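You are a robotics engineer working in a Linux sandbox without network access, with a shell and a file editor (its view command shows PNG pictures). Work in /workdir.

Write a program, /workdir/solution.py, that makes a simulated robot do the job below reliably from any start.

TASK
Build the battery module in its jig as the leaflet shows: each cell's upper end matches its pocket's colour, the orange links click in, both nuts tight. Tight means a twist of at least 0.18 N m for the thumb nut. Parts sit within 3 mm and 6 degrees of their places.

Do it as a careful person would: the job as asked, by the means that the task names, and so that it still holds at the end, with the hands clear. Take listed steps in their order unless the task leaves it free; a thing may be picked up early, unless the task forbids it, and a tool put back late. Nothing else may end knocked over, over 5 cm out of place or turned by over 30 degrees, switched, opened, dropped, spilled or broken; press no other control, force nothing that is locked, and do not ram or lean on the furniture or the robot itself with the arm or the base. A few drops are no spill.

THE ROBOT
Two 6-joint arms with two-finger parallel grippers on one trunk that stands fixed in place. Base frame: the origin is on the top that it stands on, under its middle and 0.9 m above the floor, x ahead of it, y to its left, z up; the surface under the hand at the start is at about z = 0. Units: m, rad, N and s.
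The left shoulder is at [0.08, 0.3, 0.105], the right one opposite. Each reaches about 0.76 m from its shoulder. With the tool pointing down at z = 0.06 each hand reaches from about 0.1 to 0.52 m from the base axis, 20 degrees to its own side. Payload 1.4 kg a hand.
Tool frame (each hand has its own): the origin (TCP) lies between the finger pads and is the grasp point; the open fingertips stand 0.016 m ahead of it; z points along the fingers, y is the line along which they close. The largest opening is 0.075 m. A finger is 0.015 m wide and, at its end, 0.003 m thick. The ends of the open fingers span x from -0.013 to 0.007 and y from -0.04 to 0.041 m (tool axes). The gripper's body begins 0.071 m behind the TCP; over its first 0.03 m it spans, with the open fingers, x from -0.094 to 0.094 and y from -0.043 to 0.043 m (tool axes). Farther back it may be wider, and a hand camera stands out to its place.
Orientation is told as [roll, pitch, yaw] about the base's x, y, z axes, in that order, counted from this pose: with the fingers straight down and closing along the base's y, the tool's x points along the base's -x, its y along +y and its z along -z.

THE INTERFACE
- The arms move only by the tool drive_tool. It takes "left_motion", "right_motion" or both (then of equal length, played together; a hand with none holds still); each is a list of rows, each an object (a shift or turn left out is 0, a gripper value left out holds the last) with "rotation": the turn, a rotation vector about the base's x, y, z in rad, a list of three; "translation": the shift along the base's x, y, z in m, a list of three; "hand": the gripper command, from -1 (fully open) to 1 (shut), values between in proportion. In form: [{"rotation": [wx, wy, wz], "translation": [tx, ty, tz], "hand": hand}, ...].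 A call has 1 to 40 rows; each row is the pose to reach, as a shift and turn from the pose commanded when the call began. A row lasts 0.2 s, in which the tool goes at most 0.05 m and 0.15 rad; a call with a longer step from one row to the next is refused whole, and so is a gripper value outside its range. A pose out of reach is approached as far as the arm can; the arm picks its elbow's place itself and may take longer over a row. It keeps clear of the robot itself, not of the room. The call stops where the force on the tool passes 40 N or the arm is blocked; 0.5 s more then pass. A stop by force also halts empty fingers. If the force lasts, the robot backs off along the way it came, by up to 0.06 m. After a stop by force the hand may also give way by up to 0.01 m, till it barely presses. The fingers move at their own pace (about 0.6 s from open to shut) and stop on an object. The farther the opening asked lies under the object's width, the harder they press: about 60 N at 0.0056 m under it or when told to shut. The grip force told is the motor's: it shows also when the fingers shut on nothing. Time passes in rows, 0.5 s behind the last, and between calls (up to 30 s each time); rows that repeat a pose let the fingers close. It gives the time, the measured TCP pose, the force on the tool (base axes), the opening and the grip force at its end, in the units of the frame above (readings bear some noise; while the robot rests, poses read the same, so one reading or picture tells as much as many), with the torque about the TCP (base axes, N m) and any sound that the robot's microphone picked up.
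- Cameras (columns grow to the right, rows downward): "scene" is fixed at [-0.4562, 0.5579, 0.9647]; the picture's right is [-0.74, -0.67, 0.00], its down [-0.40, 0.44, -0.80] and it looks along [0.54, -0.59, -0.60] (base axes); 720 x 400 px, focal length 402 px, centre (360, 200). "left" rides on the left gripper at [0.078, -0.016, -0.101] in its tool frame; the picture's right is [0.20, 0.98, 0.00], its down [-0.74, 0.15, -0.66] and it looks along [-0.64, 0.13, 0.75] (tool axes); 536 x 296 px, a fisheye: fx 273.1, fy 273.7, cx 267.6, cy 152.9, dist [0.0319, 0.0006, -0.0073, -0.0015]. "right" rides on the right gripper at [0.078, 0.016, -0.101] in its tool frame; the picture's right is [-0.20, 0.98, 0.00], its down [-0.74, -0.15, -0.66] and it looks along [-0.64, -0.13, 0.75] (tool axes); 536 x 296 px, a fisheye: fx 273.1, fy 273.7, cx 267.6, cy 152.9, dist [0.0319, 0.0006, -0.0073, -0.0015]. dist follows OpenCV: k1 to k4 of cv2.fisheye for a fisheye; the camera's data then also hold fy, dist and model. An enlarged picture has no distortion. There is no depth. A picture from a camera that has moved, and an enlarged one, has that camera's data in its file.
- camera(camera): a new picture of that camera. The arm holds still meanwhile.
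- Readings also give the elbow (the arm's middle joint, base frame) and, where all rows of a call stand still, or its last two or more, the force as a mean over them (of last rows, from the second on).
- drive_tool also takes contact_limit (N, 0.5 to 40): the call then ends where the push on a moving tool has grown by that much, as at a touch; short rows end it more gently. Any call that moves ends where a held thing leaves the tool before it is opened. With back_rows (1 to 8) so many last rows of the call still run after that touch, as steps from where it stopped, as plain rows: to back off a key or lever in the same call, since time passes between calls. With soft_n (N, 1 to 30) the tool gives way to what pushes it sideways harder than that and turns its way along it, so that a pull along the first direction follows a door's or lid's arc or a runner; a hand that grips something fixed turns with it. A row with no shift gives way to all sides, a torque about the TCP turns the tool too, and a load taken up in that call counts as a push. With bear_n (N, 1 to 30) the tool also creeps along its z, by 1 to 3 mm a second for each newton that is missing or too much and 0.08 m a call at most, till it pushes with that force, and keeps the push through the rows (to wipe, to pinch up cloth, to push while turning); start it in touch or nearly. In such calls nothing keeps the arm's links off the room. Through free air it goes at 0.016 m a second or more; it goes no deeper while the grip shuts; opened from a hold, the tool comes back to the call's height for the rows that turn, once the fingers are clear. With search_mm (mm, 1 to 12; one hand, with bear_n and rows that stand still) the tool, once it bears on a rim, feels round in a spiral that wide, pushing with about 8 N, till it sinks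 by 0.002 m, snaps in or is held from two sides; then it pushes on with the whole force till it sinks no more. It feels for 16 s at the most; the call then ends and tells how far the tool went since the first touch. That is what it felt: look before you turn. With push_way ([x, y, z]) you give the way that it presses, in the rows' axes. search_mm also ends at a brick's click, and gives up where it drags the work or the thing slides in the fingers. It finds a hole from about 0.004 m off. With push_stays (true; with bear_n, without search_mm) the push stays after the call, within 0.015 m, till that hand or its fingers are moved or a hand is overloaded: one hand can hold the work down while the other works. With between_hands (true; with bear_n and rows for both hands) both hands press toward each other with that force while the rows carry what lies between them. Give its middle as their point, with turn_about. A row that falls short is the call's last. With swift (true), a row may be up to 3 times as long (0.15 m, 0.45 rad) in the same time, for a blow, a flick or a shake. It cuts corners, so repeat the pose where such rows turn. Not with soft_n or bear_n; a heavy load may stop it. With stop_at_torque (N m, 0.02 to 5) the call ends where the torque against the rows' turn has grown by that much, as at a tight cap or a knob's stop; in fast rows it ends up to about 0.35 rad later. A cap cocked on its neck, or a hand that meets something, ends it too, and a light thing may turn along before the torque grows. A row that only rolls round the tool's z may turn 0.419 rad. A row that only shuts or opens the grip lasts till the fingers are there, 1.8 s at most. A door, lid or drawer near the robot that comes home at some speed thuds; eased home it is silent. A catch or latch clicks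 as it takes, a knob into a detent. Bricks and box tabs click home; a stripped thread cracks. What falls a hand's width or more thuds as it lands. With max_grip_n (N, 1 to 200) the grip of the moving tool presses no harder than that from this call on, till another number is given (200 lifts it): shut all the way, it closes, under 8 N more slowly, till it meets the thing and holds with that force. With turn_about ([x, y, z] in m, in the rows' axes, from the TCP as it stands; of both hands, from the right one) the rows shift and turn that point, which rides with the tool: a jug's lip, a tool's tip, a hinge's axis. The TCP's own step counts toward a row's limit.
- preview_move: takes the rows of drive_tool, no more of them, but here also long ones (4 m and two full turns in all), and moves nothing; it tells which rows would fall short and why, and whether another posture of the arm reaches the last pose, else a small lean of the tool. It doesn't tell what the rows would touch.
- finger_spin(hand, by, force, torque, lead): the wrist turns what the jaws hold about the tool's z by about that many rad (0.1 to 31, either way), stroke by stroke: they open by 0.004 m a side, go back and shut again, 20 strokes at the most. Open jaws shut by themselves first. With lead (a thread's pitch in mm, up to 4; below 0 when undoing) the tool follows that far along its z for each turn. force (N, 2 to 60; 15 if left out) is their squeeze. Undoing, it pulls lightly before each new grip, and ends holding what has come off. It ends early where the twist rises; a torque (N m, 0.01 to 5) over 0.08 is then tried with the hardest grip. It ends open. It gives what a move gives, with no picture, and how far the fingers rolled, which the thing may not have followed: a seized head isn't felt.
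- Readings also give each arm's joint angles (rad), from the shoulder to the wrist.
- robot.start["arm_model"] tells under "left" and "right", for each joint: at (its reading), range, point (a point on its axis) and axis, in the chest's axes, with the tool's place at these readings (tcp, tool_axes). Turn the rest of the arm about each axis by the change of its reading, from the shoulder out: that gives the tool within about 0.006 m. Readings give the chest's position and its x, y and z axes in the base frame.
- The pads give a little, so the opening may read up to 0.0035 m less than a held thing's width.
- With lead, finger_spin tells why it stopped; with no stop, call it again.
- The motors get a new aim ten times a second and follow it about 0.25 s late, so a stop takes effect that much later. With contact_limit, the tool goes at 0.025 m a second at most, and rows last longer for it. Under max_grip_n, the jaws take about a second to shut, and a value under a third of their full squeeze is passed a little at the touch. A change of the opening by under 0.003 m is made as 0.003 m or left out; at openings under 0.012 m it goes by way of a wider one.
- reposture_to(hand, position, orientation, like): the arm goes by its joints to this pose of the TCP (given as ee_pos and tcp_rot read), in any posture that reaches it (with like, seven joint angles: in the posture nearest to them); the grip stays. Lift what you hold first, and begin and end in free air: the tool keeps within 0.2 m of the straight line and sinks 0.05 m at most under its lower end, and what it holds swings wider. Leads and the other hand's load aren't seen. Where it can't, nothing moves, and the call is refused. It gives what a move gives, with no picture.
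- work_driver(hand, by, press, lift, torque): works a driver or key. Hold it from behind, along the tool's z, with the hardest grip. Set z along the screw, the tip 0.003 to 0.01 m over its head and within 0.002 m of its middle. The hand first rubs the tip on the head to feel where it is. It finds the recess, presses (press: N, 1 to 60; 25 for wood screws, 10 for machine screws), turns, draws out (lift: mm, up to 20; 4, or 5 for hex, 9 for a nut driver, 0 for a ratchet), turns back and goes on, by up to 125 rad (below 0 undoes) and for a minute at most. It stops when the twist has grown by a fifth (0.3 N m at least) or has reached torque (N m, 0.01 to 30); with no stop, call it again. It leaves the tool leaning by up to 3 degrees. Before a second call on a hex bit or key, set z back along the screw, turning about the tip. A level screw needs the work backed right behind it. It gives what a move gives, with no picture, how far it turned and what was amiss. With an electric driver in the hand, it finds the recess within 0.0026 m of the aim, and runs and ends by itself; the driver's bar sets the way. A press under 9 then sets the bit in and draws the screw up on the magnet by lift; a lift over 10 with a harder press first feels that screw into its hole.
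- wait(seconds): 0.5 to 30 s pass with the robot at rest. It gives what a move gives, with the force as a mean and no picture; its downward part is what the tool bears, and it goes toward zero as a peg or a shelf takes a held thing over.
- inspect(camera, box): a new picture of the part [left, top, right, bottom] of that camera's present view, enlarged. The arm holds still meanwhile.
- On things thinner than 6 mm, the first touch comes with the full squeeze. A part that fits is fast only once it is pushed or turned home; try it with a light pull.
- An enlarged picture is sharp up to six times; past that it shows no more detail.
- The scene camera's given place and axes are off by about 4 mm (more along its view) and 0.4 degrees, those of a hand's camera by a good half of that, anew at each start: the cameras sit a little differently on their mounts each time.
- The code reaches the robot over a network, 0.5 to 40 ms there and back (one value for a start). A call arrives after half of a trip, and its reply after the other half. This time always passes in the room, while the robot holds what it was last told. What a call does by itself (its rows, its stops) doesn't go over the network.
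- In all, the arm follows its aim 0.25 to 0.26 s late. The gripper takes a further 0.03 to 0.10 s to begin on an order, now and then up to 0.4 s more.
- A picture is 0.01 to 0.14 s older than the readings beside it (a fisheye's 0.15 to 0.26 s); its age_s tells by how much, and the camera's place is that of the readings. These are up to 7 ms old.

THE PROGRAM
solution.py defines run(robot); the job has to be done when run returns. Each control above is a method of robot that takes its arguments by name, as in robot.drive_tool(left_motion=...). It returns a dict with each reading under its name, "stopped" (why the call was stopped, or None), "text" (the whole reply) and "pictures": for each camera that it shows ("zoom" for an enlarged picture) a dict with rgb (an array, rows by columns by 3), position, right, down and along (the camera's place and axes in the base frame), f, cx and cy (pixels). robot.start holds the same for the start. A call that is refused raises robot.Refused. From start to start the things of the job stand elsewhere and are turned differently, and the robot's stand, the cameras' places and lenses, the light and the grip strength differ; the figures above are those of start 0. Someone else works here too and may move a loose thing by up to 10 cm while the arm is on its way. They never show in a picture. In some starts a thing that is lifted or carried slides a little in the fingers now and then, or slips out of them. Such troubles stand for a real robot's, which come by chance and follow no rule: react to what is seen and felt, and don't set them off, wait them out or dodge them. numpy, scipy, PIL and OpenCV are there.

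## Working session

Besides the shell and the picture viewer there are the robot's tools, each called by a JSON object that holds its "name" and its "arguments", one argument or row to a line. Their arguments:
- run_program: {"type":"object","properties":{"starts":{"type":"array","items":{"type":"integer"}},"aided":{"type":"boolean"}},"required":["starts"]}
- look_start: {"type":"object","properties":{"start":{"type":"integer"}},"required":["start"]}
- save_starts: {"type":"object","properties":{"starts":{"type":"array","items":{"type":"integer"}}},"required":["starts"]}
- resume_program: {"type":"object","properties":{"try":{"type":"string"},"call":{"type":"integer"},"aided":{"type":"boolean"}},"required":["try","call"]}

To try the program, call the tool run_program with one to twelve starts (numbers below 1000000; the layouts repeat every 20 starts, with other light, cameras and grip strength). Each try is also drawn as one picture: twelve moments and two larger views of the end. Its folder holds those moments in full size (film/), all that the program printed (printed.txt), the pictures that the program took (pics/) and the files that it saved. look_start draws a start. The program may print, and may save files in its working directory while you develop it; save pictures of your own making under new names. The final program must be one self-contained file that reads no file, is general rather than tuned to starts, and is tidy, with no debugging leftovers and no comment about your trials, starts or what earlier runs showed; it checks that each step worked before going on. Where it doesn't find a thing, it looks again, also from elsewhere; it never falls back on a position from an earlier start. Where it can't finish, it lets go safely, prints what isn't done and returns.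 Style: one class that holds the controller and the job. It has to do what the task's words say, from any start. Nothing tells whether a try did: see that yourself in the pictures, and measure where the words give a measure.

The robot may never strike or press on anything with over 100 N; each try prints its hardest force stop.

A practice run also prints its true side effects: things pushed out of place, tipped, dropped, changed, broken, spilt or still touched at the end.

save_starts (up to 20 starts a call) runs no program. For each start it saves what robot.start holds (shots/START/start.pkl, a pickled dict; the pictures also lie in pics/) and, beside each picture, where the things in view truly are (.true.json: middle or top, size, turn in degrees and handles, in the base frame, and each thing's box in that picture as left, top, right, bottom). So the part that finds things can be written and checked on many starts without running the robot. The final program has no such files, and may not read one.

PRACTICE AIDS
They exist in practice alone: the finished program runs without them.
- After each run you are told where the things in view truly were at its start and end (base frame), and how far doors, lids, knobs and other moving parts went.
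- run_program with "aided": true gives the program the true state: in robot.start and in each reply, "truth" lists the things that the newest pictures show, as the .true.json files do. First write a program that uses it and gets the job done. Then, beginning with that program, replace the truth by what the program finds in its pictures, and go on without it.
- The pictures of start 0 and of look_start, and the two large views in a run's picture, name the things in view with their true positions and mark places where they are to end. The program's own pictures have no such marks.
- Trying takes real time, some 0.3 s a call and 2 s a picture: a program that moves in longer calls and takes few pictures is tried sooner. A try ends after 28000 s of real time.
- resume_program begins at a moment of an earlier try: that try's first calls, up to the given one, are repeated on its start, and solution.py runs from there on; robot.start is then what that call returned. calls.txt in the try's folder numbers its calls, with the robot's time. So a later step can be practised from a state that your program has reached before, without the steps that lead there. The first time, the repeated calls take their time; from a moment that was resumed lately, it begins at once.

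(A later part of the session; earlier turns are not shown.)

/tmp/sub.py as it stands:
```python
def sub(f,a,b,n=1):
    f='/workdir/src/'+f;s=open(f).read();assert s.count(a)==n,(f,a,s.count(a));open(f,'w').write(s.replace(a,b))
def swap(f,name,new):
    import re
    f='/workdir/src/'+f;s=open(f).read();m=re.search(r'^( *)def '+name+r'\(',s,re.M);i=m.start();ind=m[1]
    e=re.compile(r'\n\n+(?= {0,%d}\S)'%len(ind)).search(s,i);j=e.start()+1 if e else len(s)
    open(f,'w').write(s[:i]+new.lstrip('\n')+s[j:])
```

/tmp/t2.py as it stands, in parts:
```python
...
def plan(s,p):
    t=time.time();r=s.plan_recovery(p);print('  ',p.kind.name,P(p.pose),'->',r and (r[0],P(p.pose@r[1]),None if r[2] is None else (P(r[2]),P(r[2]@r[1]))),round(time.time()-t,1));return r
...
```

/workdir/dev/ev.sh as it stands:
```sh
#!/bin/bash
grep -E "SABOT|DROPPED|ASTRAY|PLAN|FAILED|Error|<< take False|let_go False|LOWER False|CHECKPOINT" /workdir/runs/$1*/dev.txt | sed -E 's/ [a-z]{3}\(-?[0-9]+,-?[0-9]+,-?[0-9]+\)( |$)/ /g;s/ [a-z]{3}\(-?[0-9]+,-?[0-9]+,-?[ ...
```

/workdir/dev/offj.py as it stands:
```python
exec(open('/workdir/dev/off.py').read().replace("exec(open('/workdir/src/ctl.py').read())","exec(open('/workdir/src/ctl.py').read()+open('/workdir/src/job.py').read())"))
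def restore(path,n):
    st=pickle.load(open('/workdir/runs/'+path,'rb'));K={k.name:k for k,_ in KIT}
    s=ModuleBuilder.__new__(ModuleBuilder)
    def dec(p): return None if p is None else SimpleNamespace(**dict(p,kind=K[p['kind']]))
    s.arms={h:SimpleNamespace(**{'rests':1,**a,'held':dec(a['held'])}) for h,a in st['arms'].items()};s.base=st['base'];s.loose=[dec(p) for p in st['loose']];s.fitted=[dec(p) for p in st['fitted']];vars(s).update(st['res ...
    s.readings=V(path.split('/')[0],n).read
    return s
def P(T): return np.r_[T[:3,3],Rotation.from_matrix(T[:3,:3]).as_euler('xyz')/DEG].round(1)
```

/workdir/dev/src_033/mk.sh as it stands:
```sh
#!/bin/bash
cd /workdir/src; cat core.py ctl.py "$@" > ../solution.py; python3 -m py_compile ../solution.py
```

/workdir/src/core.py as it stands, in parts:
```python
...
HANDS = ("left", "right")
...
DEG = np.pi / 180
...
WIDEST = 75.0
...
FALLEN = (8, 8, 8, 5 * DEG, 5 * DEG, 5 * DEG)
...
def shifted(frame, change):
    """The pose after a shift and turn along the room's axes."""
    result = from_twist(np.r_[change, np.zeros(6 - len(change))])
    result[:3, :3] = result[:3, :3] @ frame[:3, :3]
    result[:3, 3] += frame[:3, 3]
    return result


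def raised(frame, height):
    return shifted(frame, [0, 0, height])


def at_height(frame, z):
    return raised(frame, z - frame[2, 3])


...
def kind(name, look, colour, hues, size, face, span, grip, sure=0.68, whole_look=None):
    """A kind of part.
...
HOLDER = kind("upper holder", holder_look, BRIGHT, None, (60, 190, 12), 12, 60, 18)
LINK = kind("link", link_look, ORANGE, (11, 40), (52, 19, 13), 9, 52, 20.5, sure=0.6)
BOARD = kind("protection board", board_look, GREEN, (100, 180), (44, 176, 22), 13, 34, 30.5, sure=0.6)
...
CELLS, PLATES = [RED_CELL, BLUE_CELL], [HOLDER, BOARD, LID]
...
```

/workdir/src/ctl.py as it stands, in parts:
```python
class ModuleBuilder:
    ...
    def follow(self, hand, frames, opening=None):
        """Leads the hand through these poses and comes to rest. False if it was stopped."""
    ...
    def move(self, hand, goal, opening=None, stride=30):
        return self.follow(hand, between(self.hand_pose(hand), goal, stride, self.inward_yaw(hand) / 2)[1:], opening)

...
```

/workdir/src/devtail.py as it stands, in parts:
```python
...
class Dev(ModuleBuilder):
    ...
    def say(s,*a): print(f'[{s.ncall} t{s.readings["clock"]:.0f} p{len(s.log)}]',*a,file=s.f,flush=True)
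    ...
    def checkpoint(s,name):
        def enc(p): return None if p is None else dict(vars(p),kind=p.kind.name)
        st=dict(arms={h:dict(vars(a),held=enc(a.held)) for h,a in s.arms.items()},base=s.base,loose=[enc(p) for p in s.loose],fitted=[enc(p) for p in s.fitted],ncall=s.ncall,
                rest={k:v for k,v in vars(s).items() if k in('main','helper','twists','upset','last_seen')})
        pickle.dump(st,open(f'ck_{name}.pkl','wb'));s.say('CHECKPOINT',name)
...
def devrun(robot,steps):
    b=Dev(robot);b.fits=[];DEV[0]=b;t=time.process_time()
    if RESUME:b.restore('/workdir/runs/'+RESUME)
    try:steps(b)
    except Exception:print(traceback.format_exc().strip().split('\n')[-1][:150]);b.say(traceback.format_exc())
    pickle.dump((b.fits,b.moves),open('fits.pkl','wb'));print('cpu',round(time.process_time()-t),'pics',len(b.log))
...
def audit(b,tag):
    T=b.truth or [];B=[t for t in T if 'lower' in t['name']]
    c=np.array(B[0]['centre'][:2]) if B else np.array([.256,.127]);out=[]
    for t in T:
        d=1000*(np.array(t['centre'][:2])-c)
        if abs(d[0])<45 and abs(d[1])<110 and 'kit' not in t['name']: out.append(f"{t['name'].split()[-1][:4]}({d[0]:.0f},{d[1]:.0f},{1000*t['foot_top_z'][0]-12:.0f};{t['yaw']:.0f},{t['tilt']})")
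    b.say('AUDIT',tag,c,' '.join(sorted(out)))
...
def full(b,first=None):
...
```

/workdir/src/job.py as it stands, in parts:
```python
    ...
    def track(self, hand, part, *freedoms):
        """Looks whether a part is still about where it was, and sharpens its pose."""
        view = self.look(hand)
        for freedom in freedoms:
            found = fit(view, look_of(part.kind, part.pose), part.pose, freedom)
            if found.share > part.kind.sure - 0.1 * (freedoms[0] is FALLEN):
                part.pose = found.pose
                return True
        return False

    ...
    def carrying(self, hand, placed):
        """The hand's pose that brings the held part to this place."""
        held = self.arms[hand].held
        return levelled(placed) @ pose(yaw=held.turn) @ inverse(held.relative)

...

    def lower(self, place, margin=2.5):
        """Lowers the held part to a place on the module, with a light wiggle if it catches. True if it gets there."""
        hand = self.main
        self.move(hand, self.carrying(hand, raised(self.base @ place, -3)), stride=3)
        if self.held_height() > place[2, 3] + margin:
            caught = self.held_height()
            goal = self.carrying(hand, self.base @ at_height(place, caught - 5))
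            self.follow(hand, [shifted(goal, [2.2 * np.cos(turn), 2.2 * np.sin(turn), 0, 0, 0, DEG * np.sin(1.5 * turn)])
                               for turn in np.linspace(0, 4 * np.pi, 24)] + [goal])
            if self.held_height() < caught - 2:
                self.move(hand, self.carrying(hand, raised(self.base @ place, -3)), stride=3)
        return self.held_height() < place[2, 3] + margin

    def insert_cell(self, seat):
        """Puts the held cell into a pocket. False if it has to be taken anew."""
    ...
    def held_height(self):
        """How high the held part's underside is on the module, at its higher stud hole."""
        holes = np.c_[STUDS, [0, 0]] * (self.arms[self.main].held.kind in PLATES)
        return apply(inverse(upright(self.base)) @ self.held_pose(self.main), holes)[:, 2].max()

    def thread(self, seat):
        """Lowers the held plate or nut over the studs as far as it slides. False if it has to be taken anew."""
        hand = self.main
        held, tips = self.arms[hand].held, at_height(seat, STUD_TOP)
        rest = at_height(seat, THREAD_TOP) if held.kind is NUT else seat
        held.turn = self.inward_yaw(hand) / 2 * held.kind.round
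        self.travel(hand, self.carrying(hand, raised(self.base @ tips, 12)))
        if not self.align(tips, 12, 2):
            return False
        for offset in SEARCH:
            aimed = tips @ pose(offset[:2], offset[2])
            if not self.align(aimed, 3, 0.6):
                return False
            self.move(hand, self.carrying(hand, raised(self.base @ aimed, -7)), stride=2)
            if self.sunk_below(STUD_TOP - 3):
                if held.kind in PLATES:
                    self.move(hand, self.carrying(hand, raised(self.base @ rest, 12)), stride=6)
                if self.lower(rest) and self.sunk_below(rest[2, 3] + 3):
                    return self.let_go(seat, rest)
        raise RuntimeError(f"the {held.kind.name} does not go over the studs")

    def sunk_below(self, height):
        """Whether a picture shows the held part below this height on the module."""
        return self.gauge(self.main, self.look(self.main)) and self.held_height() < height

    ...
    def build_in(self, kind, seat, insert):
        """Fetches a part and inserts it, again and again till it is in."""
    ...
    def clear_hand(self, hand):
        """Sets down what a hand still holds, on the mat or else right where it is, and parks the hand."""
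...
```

```bash
cd /workdir; cp -r src dev/src_036; cat > /tmp/e3.py <<'EOF'
exec(open('/tmp/sub.py').read())
sub('job.py','if found.share > part.kind.sure - 0.1 * (freedoms[0] is FALLEN):','if found.share > part.kind.sure - 0.1:')
swap('job.py','lower','''
    def lower(self, place, margin=2.5):
        """Lowers the held part to a place on the module, with a light wiggle if it catches. True if it gets there."""
        hand = self.main
        self.move(hand, self.carrying(hand, raised(self.base @ place, -3)), stride=3)
        if self.held_height() > place[2, 3] + margin:
            caught, sway = self.held_height(), 4 if self.arms[hand].held.kind in PLATES else 2.2
            goal = self.carrying(hand, self.base @ at_height(place, caught - 5))
            self.follow(hand, [shifted(goal, [sway * np.cos(turn), sway * np.sin(turn), 0, 0, 0, DEG * np.sin(1.5 * turn)])
                               for turn in np.linspace(0, 4 * np.pi, 24)] + [goal])
            if self.held_height() < caught - 2:
                self.move(hand, self.carrying(hand, raised(self.base @ place, -3)), stride=3)
        return self.held_height() < place[2, 3] + margin
''')
sub('job.py','''                    self.move(hand, self.carrying(hand, raised(self.base @ rest, 12)), stride=6)
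                if self.lower(rest) and self.sunk_below(rest[2, 3] + 3):
''','''                    self.move(hand, self.carrying(hand, self.base @ at_height(aimed, rest[2, 3] + 12)), stride=6)
                if self.lower(at_height(aimed, rest[2, 3])) and self.sunk_below(rest[2, 3] + 3):
''')
EOF
python3 /tmp/e3.py; cat > src/x6.py <<'EOF'
def run(robot):
    seed=int(abs(robot.start['left_ee_pos'][0]*1e4+robot.start['right_ee_pos'][0]*1e8+robot.start['pictures']['scene']['rgb'].sum()))
    rng=np.random.default_rng(seed);plan=dict(left=None);real=robot.drive_tool;B=[None]
    chance={'upper holder':.35,'link':.25,'protection board':.4,'lid':.7,'thumb nut':1}
    class R:
        start=robot.start;Refused=robot.Refused
        def __getattr__(w,n): return getattr(robot,n)
        def drive_tool(w,**k):
            b=B[0];h='left' if 'left_motion' in k else 'right';held=b.arms[h].held;rows=k[h+'_motion']
            if held and plan['left'] is not None and len(rows)>2:
                if plan['left']<len(rows)-1:
                    j=plan['left'];rows+=[dict(rows[-1]) for _ in range(4)];rows[:]=rows[:40]
                    rows[j]['hand']=1-2*(held.kind.span+4)/WIDEST;rows[min(j+4,len(rows)-1)]['hand']=1.
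                    b.say('SABOTAGE',held.kind.name,j,len(rows),b.tag);plan['left']=None
                else: plan['left']-=len(rows)-1
            return real(**k)
    def steps(b):
        B[0]=b;build_in=b.build_in
        def build2(kind,seat,insert):
            hit=rng.random()<chance.get(kind.name,0)
            if hit: plan['left']=int(rng.integers(2,24) if kind in(HOLDER,BOARD) else rng.integers(12,48))
            n=b.ncall
            try:
                build_in(kind,seat,insert)
                if hit: print('ok' if plan['left'] is None else 'nodrop',kind.name,b.ncall-n,end='; ')
            except RuntimeError as e:
                b.say('FAILED',traceback.format_exc());audit(b,'fail');print('FAILED',kind.name,b.ncall,e,end='; ')
                if kind is not LINK: raise
                for h in HANDS: b.clear_hand(h)
            plan['left']=None;b.checkpoint(str(b.ncall))
        b.build_in=build2
        full(b)
    devrun(R(),steps)
EOF
cd src; ./mk.sh job.py devtail.py x6.py
```

```text
(no output)
```

{"name": "run_program", "arguments": {
  "starts": [0,1,2,3,4,5,6,7,9,10],
  "aided": true
}}

```text
start 0: the program ran to its end; ended at 1683 s after 1091 calls; force stops 0; side effects: none; picture: runs/037_start0/film.png
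truly, at the start (base frame, m): module cell middle [0.284, 0.401, 0.045], turned -90.0 degrees; module cell middle [0.284, 0.329, 0.045], turned -90.0 degrees; module cell middle [0.284, 0.365, 0.045], turned -90.0 degrees; module cell middle [0.284, 0.293, 0.045], turned -90.0 degrees; module cell middle [0.284, 0.257, 0.045], turned -90.0 degrees; module cell middle [0.328, 0.401, 0.045], turned -90.0 degrees; module cell middle [0.328, 0.329, 0.045], turned -90.0 degrees; module cell middle [0.328, 0.365, 0.045], turned -90.0 degrees; module cell middle [0.328, 0.293, 0.045], turned -90.0 degrees; module cell middle [0.328, 0.257, 0.045], turned -90.0 degrees; upper cell holder middle [0.356, 0.127, 0.018], turned -90.0 degrees; protection board middle [0.386, 0.329, 0.023], turned -90.0 degrees; module lid middle [0.382, -0.214, 0.026], turned -90.0 degrees; cell link middle [0.286, -0.132, 0.019], turned -90.0 degrees; cell link middle [0.286, -0.17, 0.019], turned -90.0 degrees; cell link middle [0.286, -0.208, 0.019], turned -90.0 degrees
truly, at the end (base frame, m): module cell middle [0.273, 0.155, 0.05], turned -91.0 degrees; module cell middle [0.272, 0.071, 0.05], turned -121.0 degrees; module cell middle [0.272, 0.1, 0.05], turned -45.0 degrees; module cell middle [0.239, 0.155, 0.05], turned -90.0 degrees; module cell middle [0.239, 0.071, 0.05], turned -90.0 degrees; module cell middle [0.273, 0.183, 0.05], turned -90.0 degrees; module cell middle [0.24, 0.183, 0.05], turned -91.0 degrees; module cell middle [0.273, 0.127, 0.05], turned -91.0 degrees; module cell middle [0.24, 0.127, 0.05], turned -91.0 degrees; module cell middle [0.239, 0.1, 0.05], turned -1.0 degrees; upper cell holder middle [0.256, 0.127, 0.08], turned -90.0 degrees; protection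 board middle [0.256, 0.127, 0.097], turned -90.0 degrees; module lid middle [0.255, 0.128, 0.099], turned -90.0 degrees; thumb nut middle [0.256, 0.045, 0.119], turned 180.0 degrees; thumb nut middle [0.256, 0.209, 0.119], turned -174.0 degrees; wheel hub bearing middle [0.32, -0.47, 0.041], slid to 0.0 (shut 0.0, open 0.007)
truly, parts that move: wheel hub bearing slides from 0 (shut) to 7 (open) mm: 0 at the start, 0 to 0 on the way, 0 at the end
ok upper holder 53; ok link 69; ok link 56; ok lid 73; ok thumb nut 178; ok thumb nut 147; The module is built and both nuts are tight.
cpu 69 pics 231

start 1: the program ran to its end; ended at 242 s after 167 calls; force stops 0; side effects: none; picture: runs/037_start1/film.png
truly, at the start (base frame, m): module cell middle [0.284, 0.401, 0.045], turned -90.0 degrees; module cell middle [0.284, 0.329, 0.045], turned -90.0 degrees; module cell middle [0.284, 0.365, 0.045], turned -90.0 degrees; module cell middle [0.284, 0.293, 0.045], turned -90.0 degrees; module cell middle [0.284, 0.257, 0.045], turned -90.0 degrees; module cell middle [0.328, 0.401, 0.045], turned -90.0 degrees; module cell middle [0.328, 0.329, 0.045], turned -90.0 degrees; module cell middle [0.328, 0.365, 0.045], turned -90.0 degrees; module cell middle [0.328, 0.293, 0.045], turned -90.0 degrees; module cell middle [0.328, 0.257, 0.045], turned -90.0 degrees; upper cell holder middle [0.356, 0.127, 0.018], turned -90.0 degrees; protection board middle [0.386, 0.329, 0.023], turned -90.0 degrees; module lid middle [0.382, -0.214, 0.026], turned -90.0 degrees; cell link middle [0.286, -0.132, 0.019], turned -90.0 degrees; cell link middle [0.286, -0.17, 0.019], turned -90.0 degrees; cell link middle [0.286, -0.208, 0.019], turned -90.0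 degrees
truly, at the end (base frame, m): module cell middle [0.284, 0.401, 0.045], turned -90.0 degrees; module cell middle [0.284, 0.329, 0.045], turned -90.0 degrees; module cell middle [0.257, 0.367, 0.033], turned -97.0 degrees; module cell middle [0.284, 0.293, 0.045], turned -90.0 degrees; module cell middle [0.24, 0.072, 0.05], turned -83.0 degrees; module cell middle [0.328, 0.401, 0.045], turned -90.0 degrees; module cell middle [0.24, 0.183, 0.05], turned -90.0 degrees; module cell middle [0.328, 0.365, 0.045], turned -90.0 degrees; module cell middle [0.24, 0.127, 0.05], turned -89.0 degrees; module cell middle [0.328, 0.257, 0.045], turned -90.0 degrees; upper cell holder middle [0.356, 0.127, 0.018], turned -90.0 degrees; protection board middle [0.386, 0.329, 0.023], turned -90.0 degrees; module lid middle [0.382, -0.214, 0.026], turned -90.0 degrees; cell link middle [0.286, -0.132, 0.019], turned -90.0 degrees; cell link middle [0.286, -0.17, 0.019], turned -90.0 degrees; cell link middle [0.286, -0.208, 0.019], turned -90.0 degrees
FAILED red cell 166 something keeps the hand from the red cell; Stopped, since something keeps the hand from the red cell. Not done: cells, holder, links, board, lid, nuts.
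cpu 24 pics 51

start 2: the program ran to its end; ended at 1710 s after 1127 calls; force stops 0; side effects: none; picture: runs/037_start2/film.png
truly, at the start (base frame, m): module cell middle [0.284, 0.401, 0.045], turned -90.0 degrees; module cell middle [0.284, 0.329, 0.045], turned -90.0 degrees; module cell middle [0.284, 0.365, 0.045], turned -90.0 degrees; module cell middle [0.284, 0.293, 0.045], turned -90.0 degrees; module cell middle [0.284, 0.257, 0.045], turned -90.0 degrees; module cell middle [0.328, 0.401, 0.045], turned -90.0 degrees; module cell middle [0.328, 0.329, 0.045], turned -90.0 degrees; module cell middle [0.328, 0.365, 0.045], turned -90.0 degrees; module cell middle [0.328, 0.293, 0.045], turned -90.0 degrees; module cell middle [0.328, 0.257, 0.045], turned -90.0 degrees; upper cell holder middle [0.356, 0.127, 0.018], turned -90.0 degrees; protection board middle [0.386, 0.329, 0.023], turned -90.0 degrees; module lid middle [0.382, -0.214, 0.026], turned -90.0 degrees; cell link middle [0.286, -0.132, 0.019], turned -90.0 degrees; cell link middle [0.286, -0.17, 0.019], turned -90.0 degrees; cell link middle [0.286, -0.208, 0.019], turned -90.0 degrees
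truly, at the end (base frame, m): module cell middle [0.272, 0.155, 0.05], turned -90.0 degrees; module cell middle [0.272, 0.072, 0.05], turned -122.0 degrees; module cell middle [0.272, 0.099, 0.05], turned -45.0 degrees; module cell middle [0.239, 0.155, 0.05], turned -90.0 degrees; module cell middle [0.239, 0.072, 0.05], turned -30.0 degrees; module cell middle [0.272, 0.183, 0.05], turned -89.0 degrees; module cell middle [0.24, 0.183, 0.05], turned -89.0 degrees; module cell middle [0.273, 0.127, 0.05], turned -84.0 degrees; module cell middle [0.239, 0.127, 0.05], turned -90.0 degrees; module cell middle [0.239, 0.1, 0.05], turned 0.0 degrees; upper cell holder middle [0.255, 0.128, 0.08], turned 90.0 degrees; protection board middle [0.256, 0.128, 0.097], turned -90.0 degrees; module lid middle [0.256, 0.128, 0.099], turned -91.0 degrees; thumb nut middle [0.256, 0.045, 0.119], turned -100.0 degrees; thumb nut middle [0.256, 0.209, 0.119], turned -97.0 degrees; wheel hub bearing middle [0.32, -0.47, 0.041], slid to 0.0 (shut 0.0, open 0.007)
truly, parts that move: wheel hub bearing slides from 0 (shut) to 7 (open) mm: 0 at the start, 0 to 0 on the way, 0 at the end
ok upper holder 78; ok link 92; ok protection board 54; ok thumb nut 154; ok thumb nut 173; The module is built and both nuts are tight.
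cpu 62 pics 243

start 3: the program ran to its end; ended at 1703 s after 1110 calls; force stops 0; side effects: none; picture: runs/037_start3/film.png
truly, at the start (base frame, m): module cell middle [0.284, 0.401, 0.045], turned -90.0 degrees; module cell middle [0.284, 0.329, 0.045], turned -90.0 degrees; module cell middle [0.284, 0.365, 0.045], turned -90.0 degrees; module cell middle [0.284, 0.293, 0.045], turned -90.0 degrees; module cell middle [0.284, 0.257, 0.045], turned -90.0 degrees; module cell middle [0.328, 0.401, 0.045], turned -90.0 degrees; module cell middle [0.328, 0.329, 0.045], turned -90.0 degrees; module cell middle [0.328, 0.365, 0.045], turned -90.0 degrees; module cell middle [0.328, 0.293, 0.045], turned -90.0 degrees; module cell middle [0.328, 0.257, 0.045], turned -90.0 degrees; upper cell holder middle [0.356, 0.127, 0.018], turned -90.0 degrees; protection board middle [0.386, 0.329, 0.023], turned -90.0 degrees; module lid middle [0.382, -0.214, 0.026], turned -90.0 degrees; cell link middle [0.286, -0.132, 0.019], turned -90.0 degrees; cell link middle [0.286, -0.17, 0.019], turned -90.0 degrees; cell link middle [0.286, -0.208, 0.019], turned -90.0 degrees
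truly, at the end (base frame, m): module cell middle [0.273, 0.155, 0.05], turned -90.0 degrees; module cell middle [0.273, 0.071, 0.05], turned -120.0 degrees; module cell middle [0.272, 0.099, 0.05], turned -45.0 degrees; module cell middle [0.24, 0.155, 0.05], turned -92.0 degrees; module cell middle [0.239, 0.071, 0.05], turned -31.0 degrees; module cell middle [0.273, 0.183, 0.05], turned -90.0 degrees; module cell middle [0.239, 0.183, 0.05], turned -90.0 degrees; module cell middle [0.273, 0.127, 0.05], turned -91.0 degrees; module cell middle [0.239, 0.127, 0.05], turned -90.0 degrees; module cell middle [0.239, 0.099, 0.05], turned -4.0 degrees; upper cell holder middle [0.256, 0.127, 0.08], turned -90.0 degrees; protection board middle [0.255, 0.127, 0.097], turned -90.0 degrees; module lid middle [0.256, 0.127, 0.099], turned -91.0 degrees; thumb nut middle [0.256, 0.045, 0.119], turned -114.0 degrees; thumb nut middle [0.256, 0.209, 0.119], turned -61.0 degrees; wheel hub bearing middle [0.32, -0.47, 0.041], slid to 0.0 (shut 0.0, open 0.007)
truly, parts that move: wheel hub bearing slides from 0 (shut) to 7 (open) mm: 0 at the start, 0 to 0 on the way, 0 at the end
ok link 70; ok link 57; ok link 76; ok protection board 50; ok thumb nut 221; ok thumb nut 137; The module is built and both nuts are tight.
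cpu 61 pics 240

start 4: the program ran to its end; ended at 1692 s after 1109 calls; force stops 0; side effects: none; picture: runs/037_start4/film.png
truly, at the start (base frame, m): module cell middle [0.284, 0.401, 0.045], turned -90.0 degrees; module cell middle [0.284, 0.329, 0.045], turned -90.0 degrees; module cell middle [0.284, 0.365, 0.045], turned -90.0 degrees; module cell middle [0.284, 0.293, 0.045], turned -90.0 degrees; module cell middle [0.284, 0.257, 0.045], turned -90.0 degrees; module cell middle [0.328, 0.401, 0.045], turned -90.0 degrees; module cell middle [0.328, 0.329, 0.045], turned -90.0 degrees; module cell middle [0.328, 0.365, 0.045], turned -90.0 degrees; module cell middle [0.328, 0.293, 0.045], turned -90.0 degrees; module cell middle [0.328, 0.257, 0.045], turned -90.0 degrees; upper cell holder middle [0.356, 0.127, 0.018], turned -90.0 degrees; protection board middle [0.386, 0.329, 0.023], turned -90.0 degrees; module lid middle [0.382, -0.214, 0.026], turned -90.0 degrees; cell link middle [0.286, -0.132, 0.019], turned -90.0 degrees; cell link middle [0.286, -0.17, 0.019], turned -90.0 degrees; cell link middle [0.286, -0.208, 0.019], turned -90.0 degrees
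truly, at the end (base frame, m): module cell middle [0.273, 0.155, 0.05], turned -90.0 degrees; module cell middle [0.272, 0.072, 0.05], turned -119.0 degrees; module cell middle [0.272, 0.1, 0.05], turned -44.0 degrees; module cell middle [0.239, 0.155, 0.05], turned -90.0 degrees; module cell middle [0.239, 0.072, 0.05], turned -30.0 degrees; module cell middle [0.273, 0.183, 0.05], turned -89.0 degrees; module cell middle [0.239, 0.184, 0.05], turned -90.0 degrees; module cell middle [0.272, 0.128, 0.05], turned -88.0 degrees; module cell middle [0.239, 0.127, 0.05], turned -90.0 degrees; module cell middle [0.239, 0.1, 0.05], turned 0.0 degrees; upper cell holder middle [0.255, 0.128, 0.08], turned -90.0 degrees; protection board middle [0.255, 0.128, 0.097], turned -90.0 degrees; module lid middle [0.255, 0.128, 0.099], turned -90.0 degrees; thumb nut middle [0.256, 0.045, 0.119], turned -76.0 degrees; thumb nut middle [0.256, 0.209, 0.119], turned 163.0 degrees; wheel hub bearing middle [0.32, -0.47, 0.041], slid to 0.0 (shut 0.0, open 0.007)
truly, parts that move: wheel hub bearing slides from 0 (shut) to 7 (open) mm: 0 at the start, 0 to 0 on the way, 0 at the end
ok link 98; ok lid 89; ok thumb nut 164; ok thumb nut 180; The module is built and both nuts are tight.
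cpu 56 pics 240

start 5: the program ran to its end; ended at 1670 s after 1117 calls; force stops 0; side effects: none; picture: runs/037_start5/film.png
truly, at the start (base frame, m): module cell middle [0.284, 0.401, 0.045], turned -90.0 degrees; module cell middle [0.284, 0.329, 0.045], turned -90.0 degrees; module cell middle [0.284, 0.365, 0.045], turned -90.0 degrees; module cell middle [0.284, 0.293, 0.045], turned -90.0 degrees; module cell middle [0.284, 0.257, 0.045], turned -90.0 degrees; module cell middle [0.328, 0.401, 0.045], turned -90.0 degrees; module cell middle [0.328, 0.329, 0.045], turned -90.0 degrees; module cell middle [0.328, 0.365, 0.045], turned -90.0 degrees; module cell middle [0.328, 0.293, 0.045], turned -90.0 degrees; module cell middle [0.328, 0.257, 0.045], turned -90.0 degrees; upper cell holder middle [0.356, 0.127, 0.018], turned -90.0 degrees; protection board middle [0.386, 0.329, 0.023], turned -90.0 degrees; module lid middle [0.382, -0.214, 0.026], turned -90.0 degrees; cell link middle [0.286, -0.132, 0.019], turned -90.0 degrees; cell link middle [0.286, -0.17, 0.019], turned -90.0 degrees; cell link middle [0.286, -0.208, 0.019], turned -90.0 degrees
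truly, at the end (base frame, m): module cell middle [0.273, 0.155, 0.05], turned -88.0 degrees; module cell middle [0.272, 0.072, 0.05], turned 0.0 degrees; module cell middle [0.273, 0.099, 0.05], turned -40.0 degrees; module cell middle [0.24, 0.155, 0.05], turned -90.0 degrees; module cell middle [0.239, 0.071, 0.05], turned -117.0 degrees; module cell middle [0.273, 0.183, 0.05], turned -89.0 degrees; module cell middle [0.24, 0.184, 0.05], turned -91.0 degrees; module cell middle [0.273, 0.128, 0.05], turned -87.0 degrees; module cell middle [0.24, 0.128, 0.05], turned -89.0 degrees; module cell middle [0.24, 0.1, 0.05], turned -76.0 degrees; upper cell holder middle [0.255, 0.128, 0.08], turned -90.0 degrees; protection board middle [0.256, 0.128, 0.097], turned -90.0 degrees; module lid middle [0.255, 0.128, 0.099], turned -90.0 degrees; thumb nut middle [0.047, 0.188, 0.013], turned -51.0 degrees; thumb nut middle [0.256, 0.045, 0.119], turned 170.0 degrees; wheel hub bearing middle [0.32, -0.47, 0.041], slid to 0.0 (shut 0.0, open 0.007)
truly, parts that move: wheel hub bearing slides from 0 (shut) to 7 (open) mm: 0 at the start, 0 to 0 on the way, 0 at the end
ok upper holder 51; ok thumb nut 316; FAILED thumb nut 1116 no thumb nut could be taken; Stopped, since no thumb nut could be taken. Not done: nuts.
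cpu 136 pics 290

start 6: the program ran to its end; ended at 1718 s after 1151 calls; force stops 0; side effects: none; picture: runs/037_start6/film.png
truly, at the start (base frame, m): module cell middle [0.284, 0.401, 0.045], turned -90.0 degrees; module cell middle [0.284, 0.329, 0.045], turned -90.0 degrees; module cell middle [0.284, 0.365, 0.045], turned -90.0 degrees; module cell middle [0.284, 0.293, 0.045], turned -90.0 degrees; module cell middle [0.284, 0.257, 0.045], turned -90.0 degrees; module cell middle [0.328, 0.401, 0.045], turned -90.0 degrees; module cell middle [0.328, 0.329, 0.045], turned -90.0 degrees; module cell middle [0.328, 0.365, 0.045], turned -90.0 degrees; module cell middle [0.328, 0.293, 0.045], turned -90.0 degrees; module cell middle [0.328, 0.257, 0.045], turned -90.0 degrees; upper cell holder middle [0.356, 0.127, 0.018], turned -90.0 degrees; protection board middle [0.386, 0.329, 0.023], turned -90.0 degrees; module lid middle [0.382, -0.214, 0.026], turned -90.0 degrees; cell link middle [0.286, -0.132, 0.019], turned -90.0 degrees; cell link middle [0.286, -0.17, 0.019], turned -90.0 degrees; cell link middle [0.286, -0.208, 0.019], turned -90.0 degrees
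truly, at the end (base frame, m): module cell middle [0.273, 0.155, 0.05], turned -91.0 degrees; module cell middle [0.272, 0.071, 0.05], turned -120.0 degrees; module cell middle [0.272, 0.099, 0.05], turned -46.0 degrees; module cell middle [0.239, 0.155, 0.05], turned -103.0 degrees; module cell middle [0.239, 0.071, 0.05], turned -78.0 degrees; module cell middle [0.273, 0.183, 0.05], turned -95.0 degrees; module cell middle [0.24, 0.183, 0.05], turned -93.0 degrees; module cell middle [0.273, 0.127, 0.05], turned -85.0 degrees; module cell middle [0.239, 0.127, 0.05], turned -91.0 degrees; module cell middle [0.239, 0.099, 0.05], turned -78.0 degrees; upper cell holder middle [0.256, 0.127, 0.08], turned -91.0 degrees; protection board middle [0.256, 0.127, 0.097], turned -90.0 degrees; module lid middle [0.256, 0.127, 0.099], turned -91.0 degrees; thumb nut middle [0.256, 0.045, 0.119], turned -173.0 degrees; thumb nut middle [0.241, -0.054, 0.019], turned 149.0 degrees; wheel hub bearing middle [0.32, -0.47, 0.041], slid to 0.0 (shut 0.0, open 0.007)
truly, parts that move: wheel hub bearing slides from 0 (shut) to 7 (open) mm: 0 at the start, 0 to 0 on the way, 0 at the end
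ok upper holder 47; ok link 51; ok lid 82; ok thumb nut 168; FAILED thumb nut 1149 no thumb nut could be taken; Stopped, since no thumb nut could be taken. Not done: nuts.
cpu 95 pics 273

start 7: the program ran to its end; ended at 1891 s after 1234 calls; force stops 0; side effects: none; picture: runs/037_start7/film.png
truly, at the start (base frame, m): module cell middle [0.284, 0.401, 0.045], turned -90.0 degrees; module cell middle [0.284, 0.329, 0.045], turned -90.0 degrees; module cell middle [0.284, 0.365, 0.045], turned -90.0 degrees; module cell middle [0.284, 0.293, 0.045], turned -90.0 degrees; module cell middle [0.284, 0.257, 0.045], turned -90.0 degrees; module cell middle [0.328, 0.401, 0.045], turned -90.0 degrees; module cell middle [0.328, 0.329, 0.045], turned -90.0 degrees; module cell middle [0.328, 0.365, 0.045], turned -90.0 degrees; module cell middle [0.328, 0.293, 0.045], turned -90.0 degrees; module cell middle [0.328, 0.257, 0.045], turned -90.0 degrees; upper cell holder middle [0.356, 0.127, 0.018], turned -90.0 degrees; protection board middle [0.386, 0.329, 0.023], turned -90.0 degrees; module lid middle [0.382, -0.214, 0.026], turned -90.0 degrees; cell link middle [0.286, -0.132, 0.019], turned -90.0 degrees; cell link middle [0.286, -0.17, 0.019], turned -90.0 degrees; cell link middle [0.286, -0.208, 0.019], turned -90.0 degrees
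truly, at the end (base frame, m): module cell middle [0.273, 0.155, 0.05], turned -90.0 degrees; module cell middle [0.273, 0.071, 0.05], turned -120.0 degrees; module cell middle [0.273, 0.099, 0.05], turned -45.0 degrees; module cell middle [0.239, 0.155, 0.05], turned -89.0 degrees; module cell middle [0.239, 0.071, 0.05], turned -30.0 degrees; module cell middle [0.273, 0.183, 0.05], turned -89.0 degrees; module cell middle [0.24, 0.183, 0.05], turned -90.0 degrees; module cell middle [0.273, 0.127, 0.05], turned -89.0 degrees; module cell middle [0.24, 0.127, 0.05], turned -91.0 degrees; module cell middle [0.239, 0.099, 0.05], turned 0.0 degrees; upper cell holder middle [0.256, 0.128, 0.08], turned -90.0 degrees; protection board middle [0.256, 0.127, 0.097], turned -90.0 degrees; module lid middle [0.256, 0.127, 0.099], turned -90.0 degrees; thumb nut middle [0.256, 0.045, 0.119], turned 145.0 degrees; thumb nut middle [0.256, 0.209, 0.119], turned -147.0 degrees; wheel hub bearing middle [0.32, -0.47, 0.041], slid to 0.0 (shut 0.0, open 0.007)
truly, parts that move: wheel hub bearing slides from 0 (shut) to 7 (open) mm: 0 at the start, 0 to 0 on the way, 0 at the end
ok upper holder 50; ok link 71; ok thumb nut 186; ok thumb nut 313; The module is built and both nuts are tight.
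cpu 98 pics 276

start 9: the program ran to its end; ended at 1655 s after 1171 calls; force stops 0; side effects: none; picture: runs/037_start9/film.png
truly, at the start (base frame, m): module cell middle [0.284, 0.401, 0.045], turned -90.0 degrees; module cell middle [0.284, 0.329, 0.045], turned -90.0 degrees; module cell middle [0.284, 0.365, 0.045], turned -90.0 degrees; module cell middle [0.284, 0.293, 0.045], turned -90.0 degrees; module cell middle [0.284, 0.257, 0.045], turned -90.0 degrees; module cell middle [0.328, 0.401, 0.045], turned -90.0 degrees; module cell middle [0.328, 0.329, 0.045], turned -90.0 degrees; module cell middle [0.328, 0.365, 0.045], turned -90.0 degrees; module cell middle [0.328, 0.293, 0.045], turned -90.0 degrees; module cell middle [0.328, 0.257, 0.045], turned -90.0 degrees; upper cell holder middle [0.356, 0.127, 0.018], turned -90.0 degrees; protection board middle [0.386, 0.329, 0.023], turned -90.0 degrees; module lid middle [0.382, -0.214, 0.026], turned -90.0 degrees; cell link middle [0.286, -0.132, 0.019], turned -90.0 degrees; cell link middle [0.286, -0.17, 0.019], turned -90.0 degrees; cell link middle [0.286, -0.208, 0.019], turned -90.0 degrees
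truly, at the end (base frame, m): module cell middle [0.272, 0.155, 0.05], turned -89.0 degrees; module cell middle [0.273, 0.071, 0.05], turned -120.0 degrees; module cell middle [0.272, 0.099, 0.05], turned -45.0 degrees; module cell middle [0.24, 0.155, 0.05], turned -89.0 degrees; module cell middle [0.24, 0.072, 0.05], turned -89.0 degrees; module cell middle [0.273, 0.183, 0.05], turned -89.0 degrees; module cell middle [0.239, 0.183, 0.05], turned -90.0 degrees; module cell middle [0.273, 0.128, 0.05], turned -91.0 degrees; module cell middle [0.239, 0.127, 0.05], turned -89.0 degrees; module cell middle [0.239, 0.1, 0.05], turned 1.0 degrees; upper cell holder middle [0.256, 0.128, 0.08], turned -90.0 degrees; protection board middle [0.256, 0.128, 0.097], turned -90.0 degrees; module lid middle [0.256, 0.128, 0.1], turned -90.0 degrees; thumb nut middle [0.238, -0.055, 0.019], turned 74.0 degrees; thumb nut middle [0.224, -0.184, 0.019], turned -90.0 degrees; wheel hub bearing middle [0.32, -0.47, 0.041], slid to 0.0 (shut 0.0, open 0.007)
truly, parts that move: wheel hub bearing slides from 0 (shut) to 7 (open) mm: 0 at the start, 0 to 0 on the way, 0 at the end
ok upper holder 75; ok link 110; ok link 165; ok lid 52; FAILED thumb nut 1170 no thumb nut could be taken; Stopped, since no thumb nut could be taken. Not done: nuts.
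cpu 149 pics 304

start 10: the program ran to its end; ended at 1788 s after 1182 calls; force stops 0; side effects: none; picture: runs/037_start10/film.png
truly, at the start (base frame, m): module cell middle [0.284, 0.401, 0.045], turned -90.0 degrees; module cell middle [0.284, 0.329, 0.045], turned -90.0 degrees; module cell middle [0.284, 0.365, 0.045], turned -90.0 degrees; module cell middle [0.284, 0.293, 0.045], turned -90.0 degrees; module cell middle [0.284, 0.257, 0.045], turned -90.0 degrees; module cell middle [0.328, 0.401, 0.045], turned -90.0 degrees; module cell middle [0.328, 0.329, 0.045], turned -90.0 degrees; module cell middle [0.328, 0.365, 0.045], turned -90.0 degrees; module cell middle [0.328, 0.293, 0.045], turned -90.0 degrees; module cell middle [0.328, 0.257, 0.045], turned -90.0 degrees; upper cell holder middle [0.356, 0.127, 0.018], turned -90.0 degrees; protection board middle [0.386, 0.329, 0.023], turned -90.0 degrees; module lid middle [0.382, -0.214, 0.026], turned -90.0 degrees; cell link middle [0.286, -0.132, 0.019], turned -90.0 degrees; cell link middle [0.286, -0.17, 0.019], turned -90.0 degrees; cell link middle [0.286, -0.208, 0.019], turned -90.0 degrees
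truly, at the end (base frame, m): module cell middle [0.273, 0.155, 0.05], turned -89.0 degrees; module cell middle [0.272, 0.071, 0.05], turned 0.0 degrees; module cell middle [0.271, 0.1, 0.05], turned -45.0 degrees; module cell middle [0.239, 0.155, 0.05], turned -87.0 degrees; module cell middle [0.239, 0.071, 0.05], turned -84.0 degrees; module cell middle [0.272, 0.183, 0.05], turned -83.0 degrees; module cell middle [0.239, 0.183, 0.05], turned -88.0 degrees; module cell middle [0.272, 0.127, 0.05], turned -89.0 degrees; module cell middle [0.239, 0.127, 0.05], turned -87.0 degrees; module cell middle [0.239, 0.099, 0.05], turned -3.0 degrees; upper cell holder middle [0.255, 0.128, 0.08], turned -90.0 degrees; protection board middle [0.255, 0.128, 0.097], turned -90.0 degrees; module lid middle [0.255, 0.126, 0.099], turned -90.0 degrees; thumb nut middle [0.256, 0.045, 0.119], turned -77.0 degrees; thumb nut middle [0.256, 0.209, 0.119], turned -71.0 degrees; wheel hub bearing middle [0.32, -0.47, 0.041], slid to 0.0 (shut 0.0, open 0.007)
truly, parts that move: wheel hub bearing slides from 0 (shut) to 7 (open) mm: 0 at the start, 0 to 0 on the way, 0 at the end
ok link 77; ok link 49; ok protection board 80; ok lid 92; ok thumb nut 184; ok thumb nut 179; The module is built and both nuts are tight.
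cpu 69 pics 247
```

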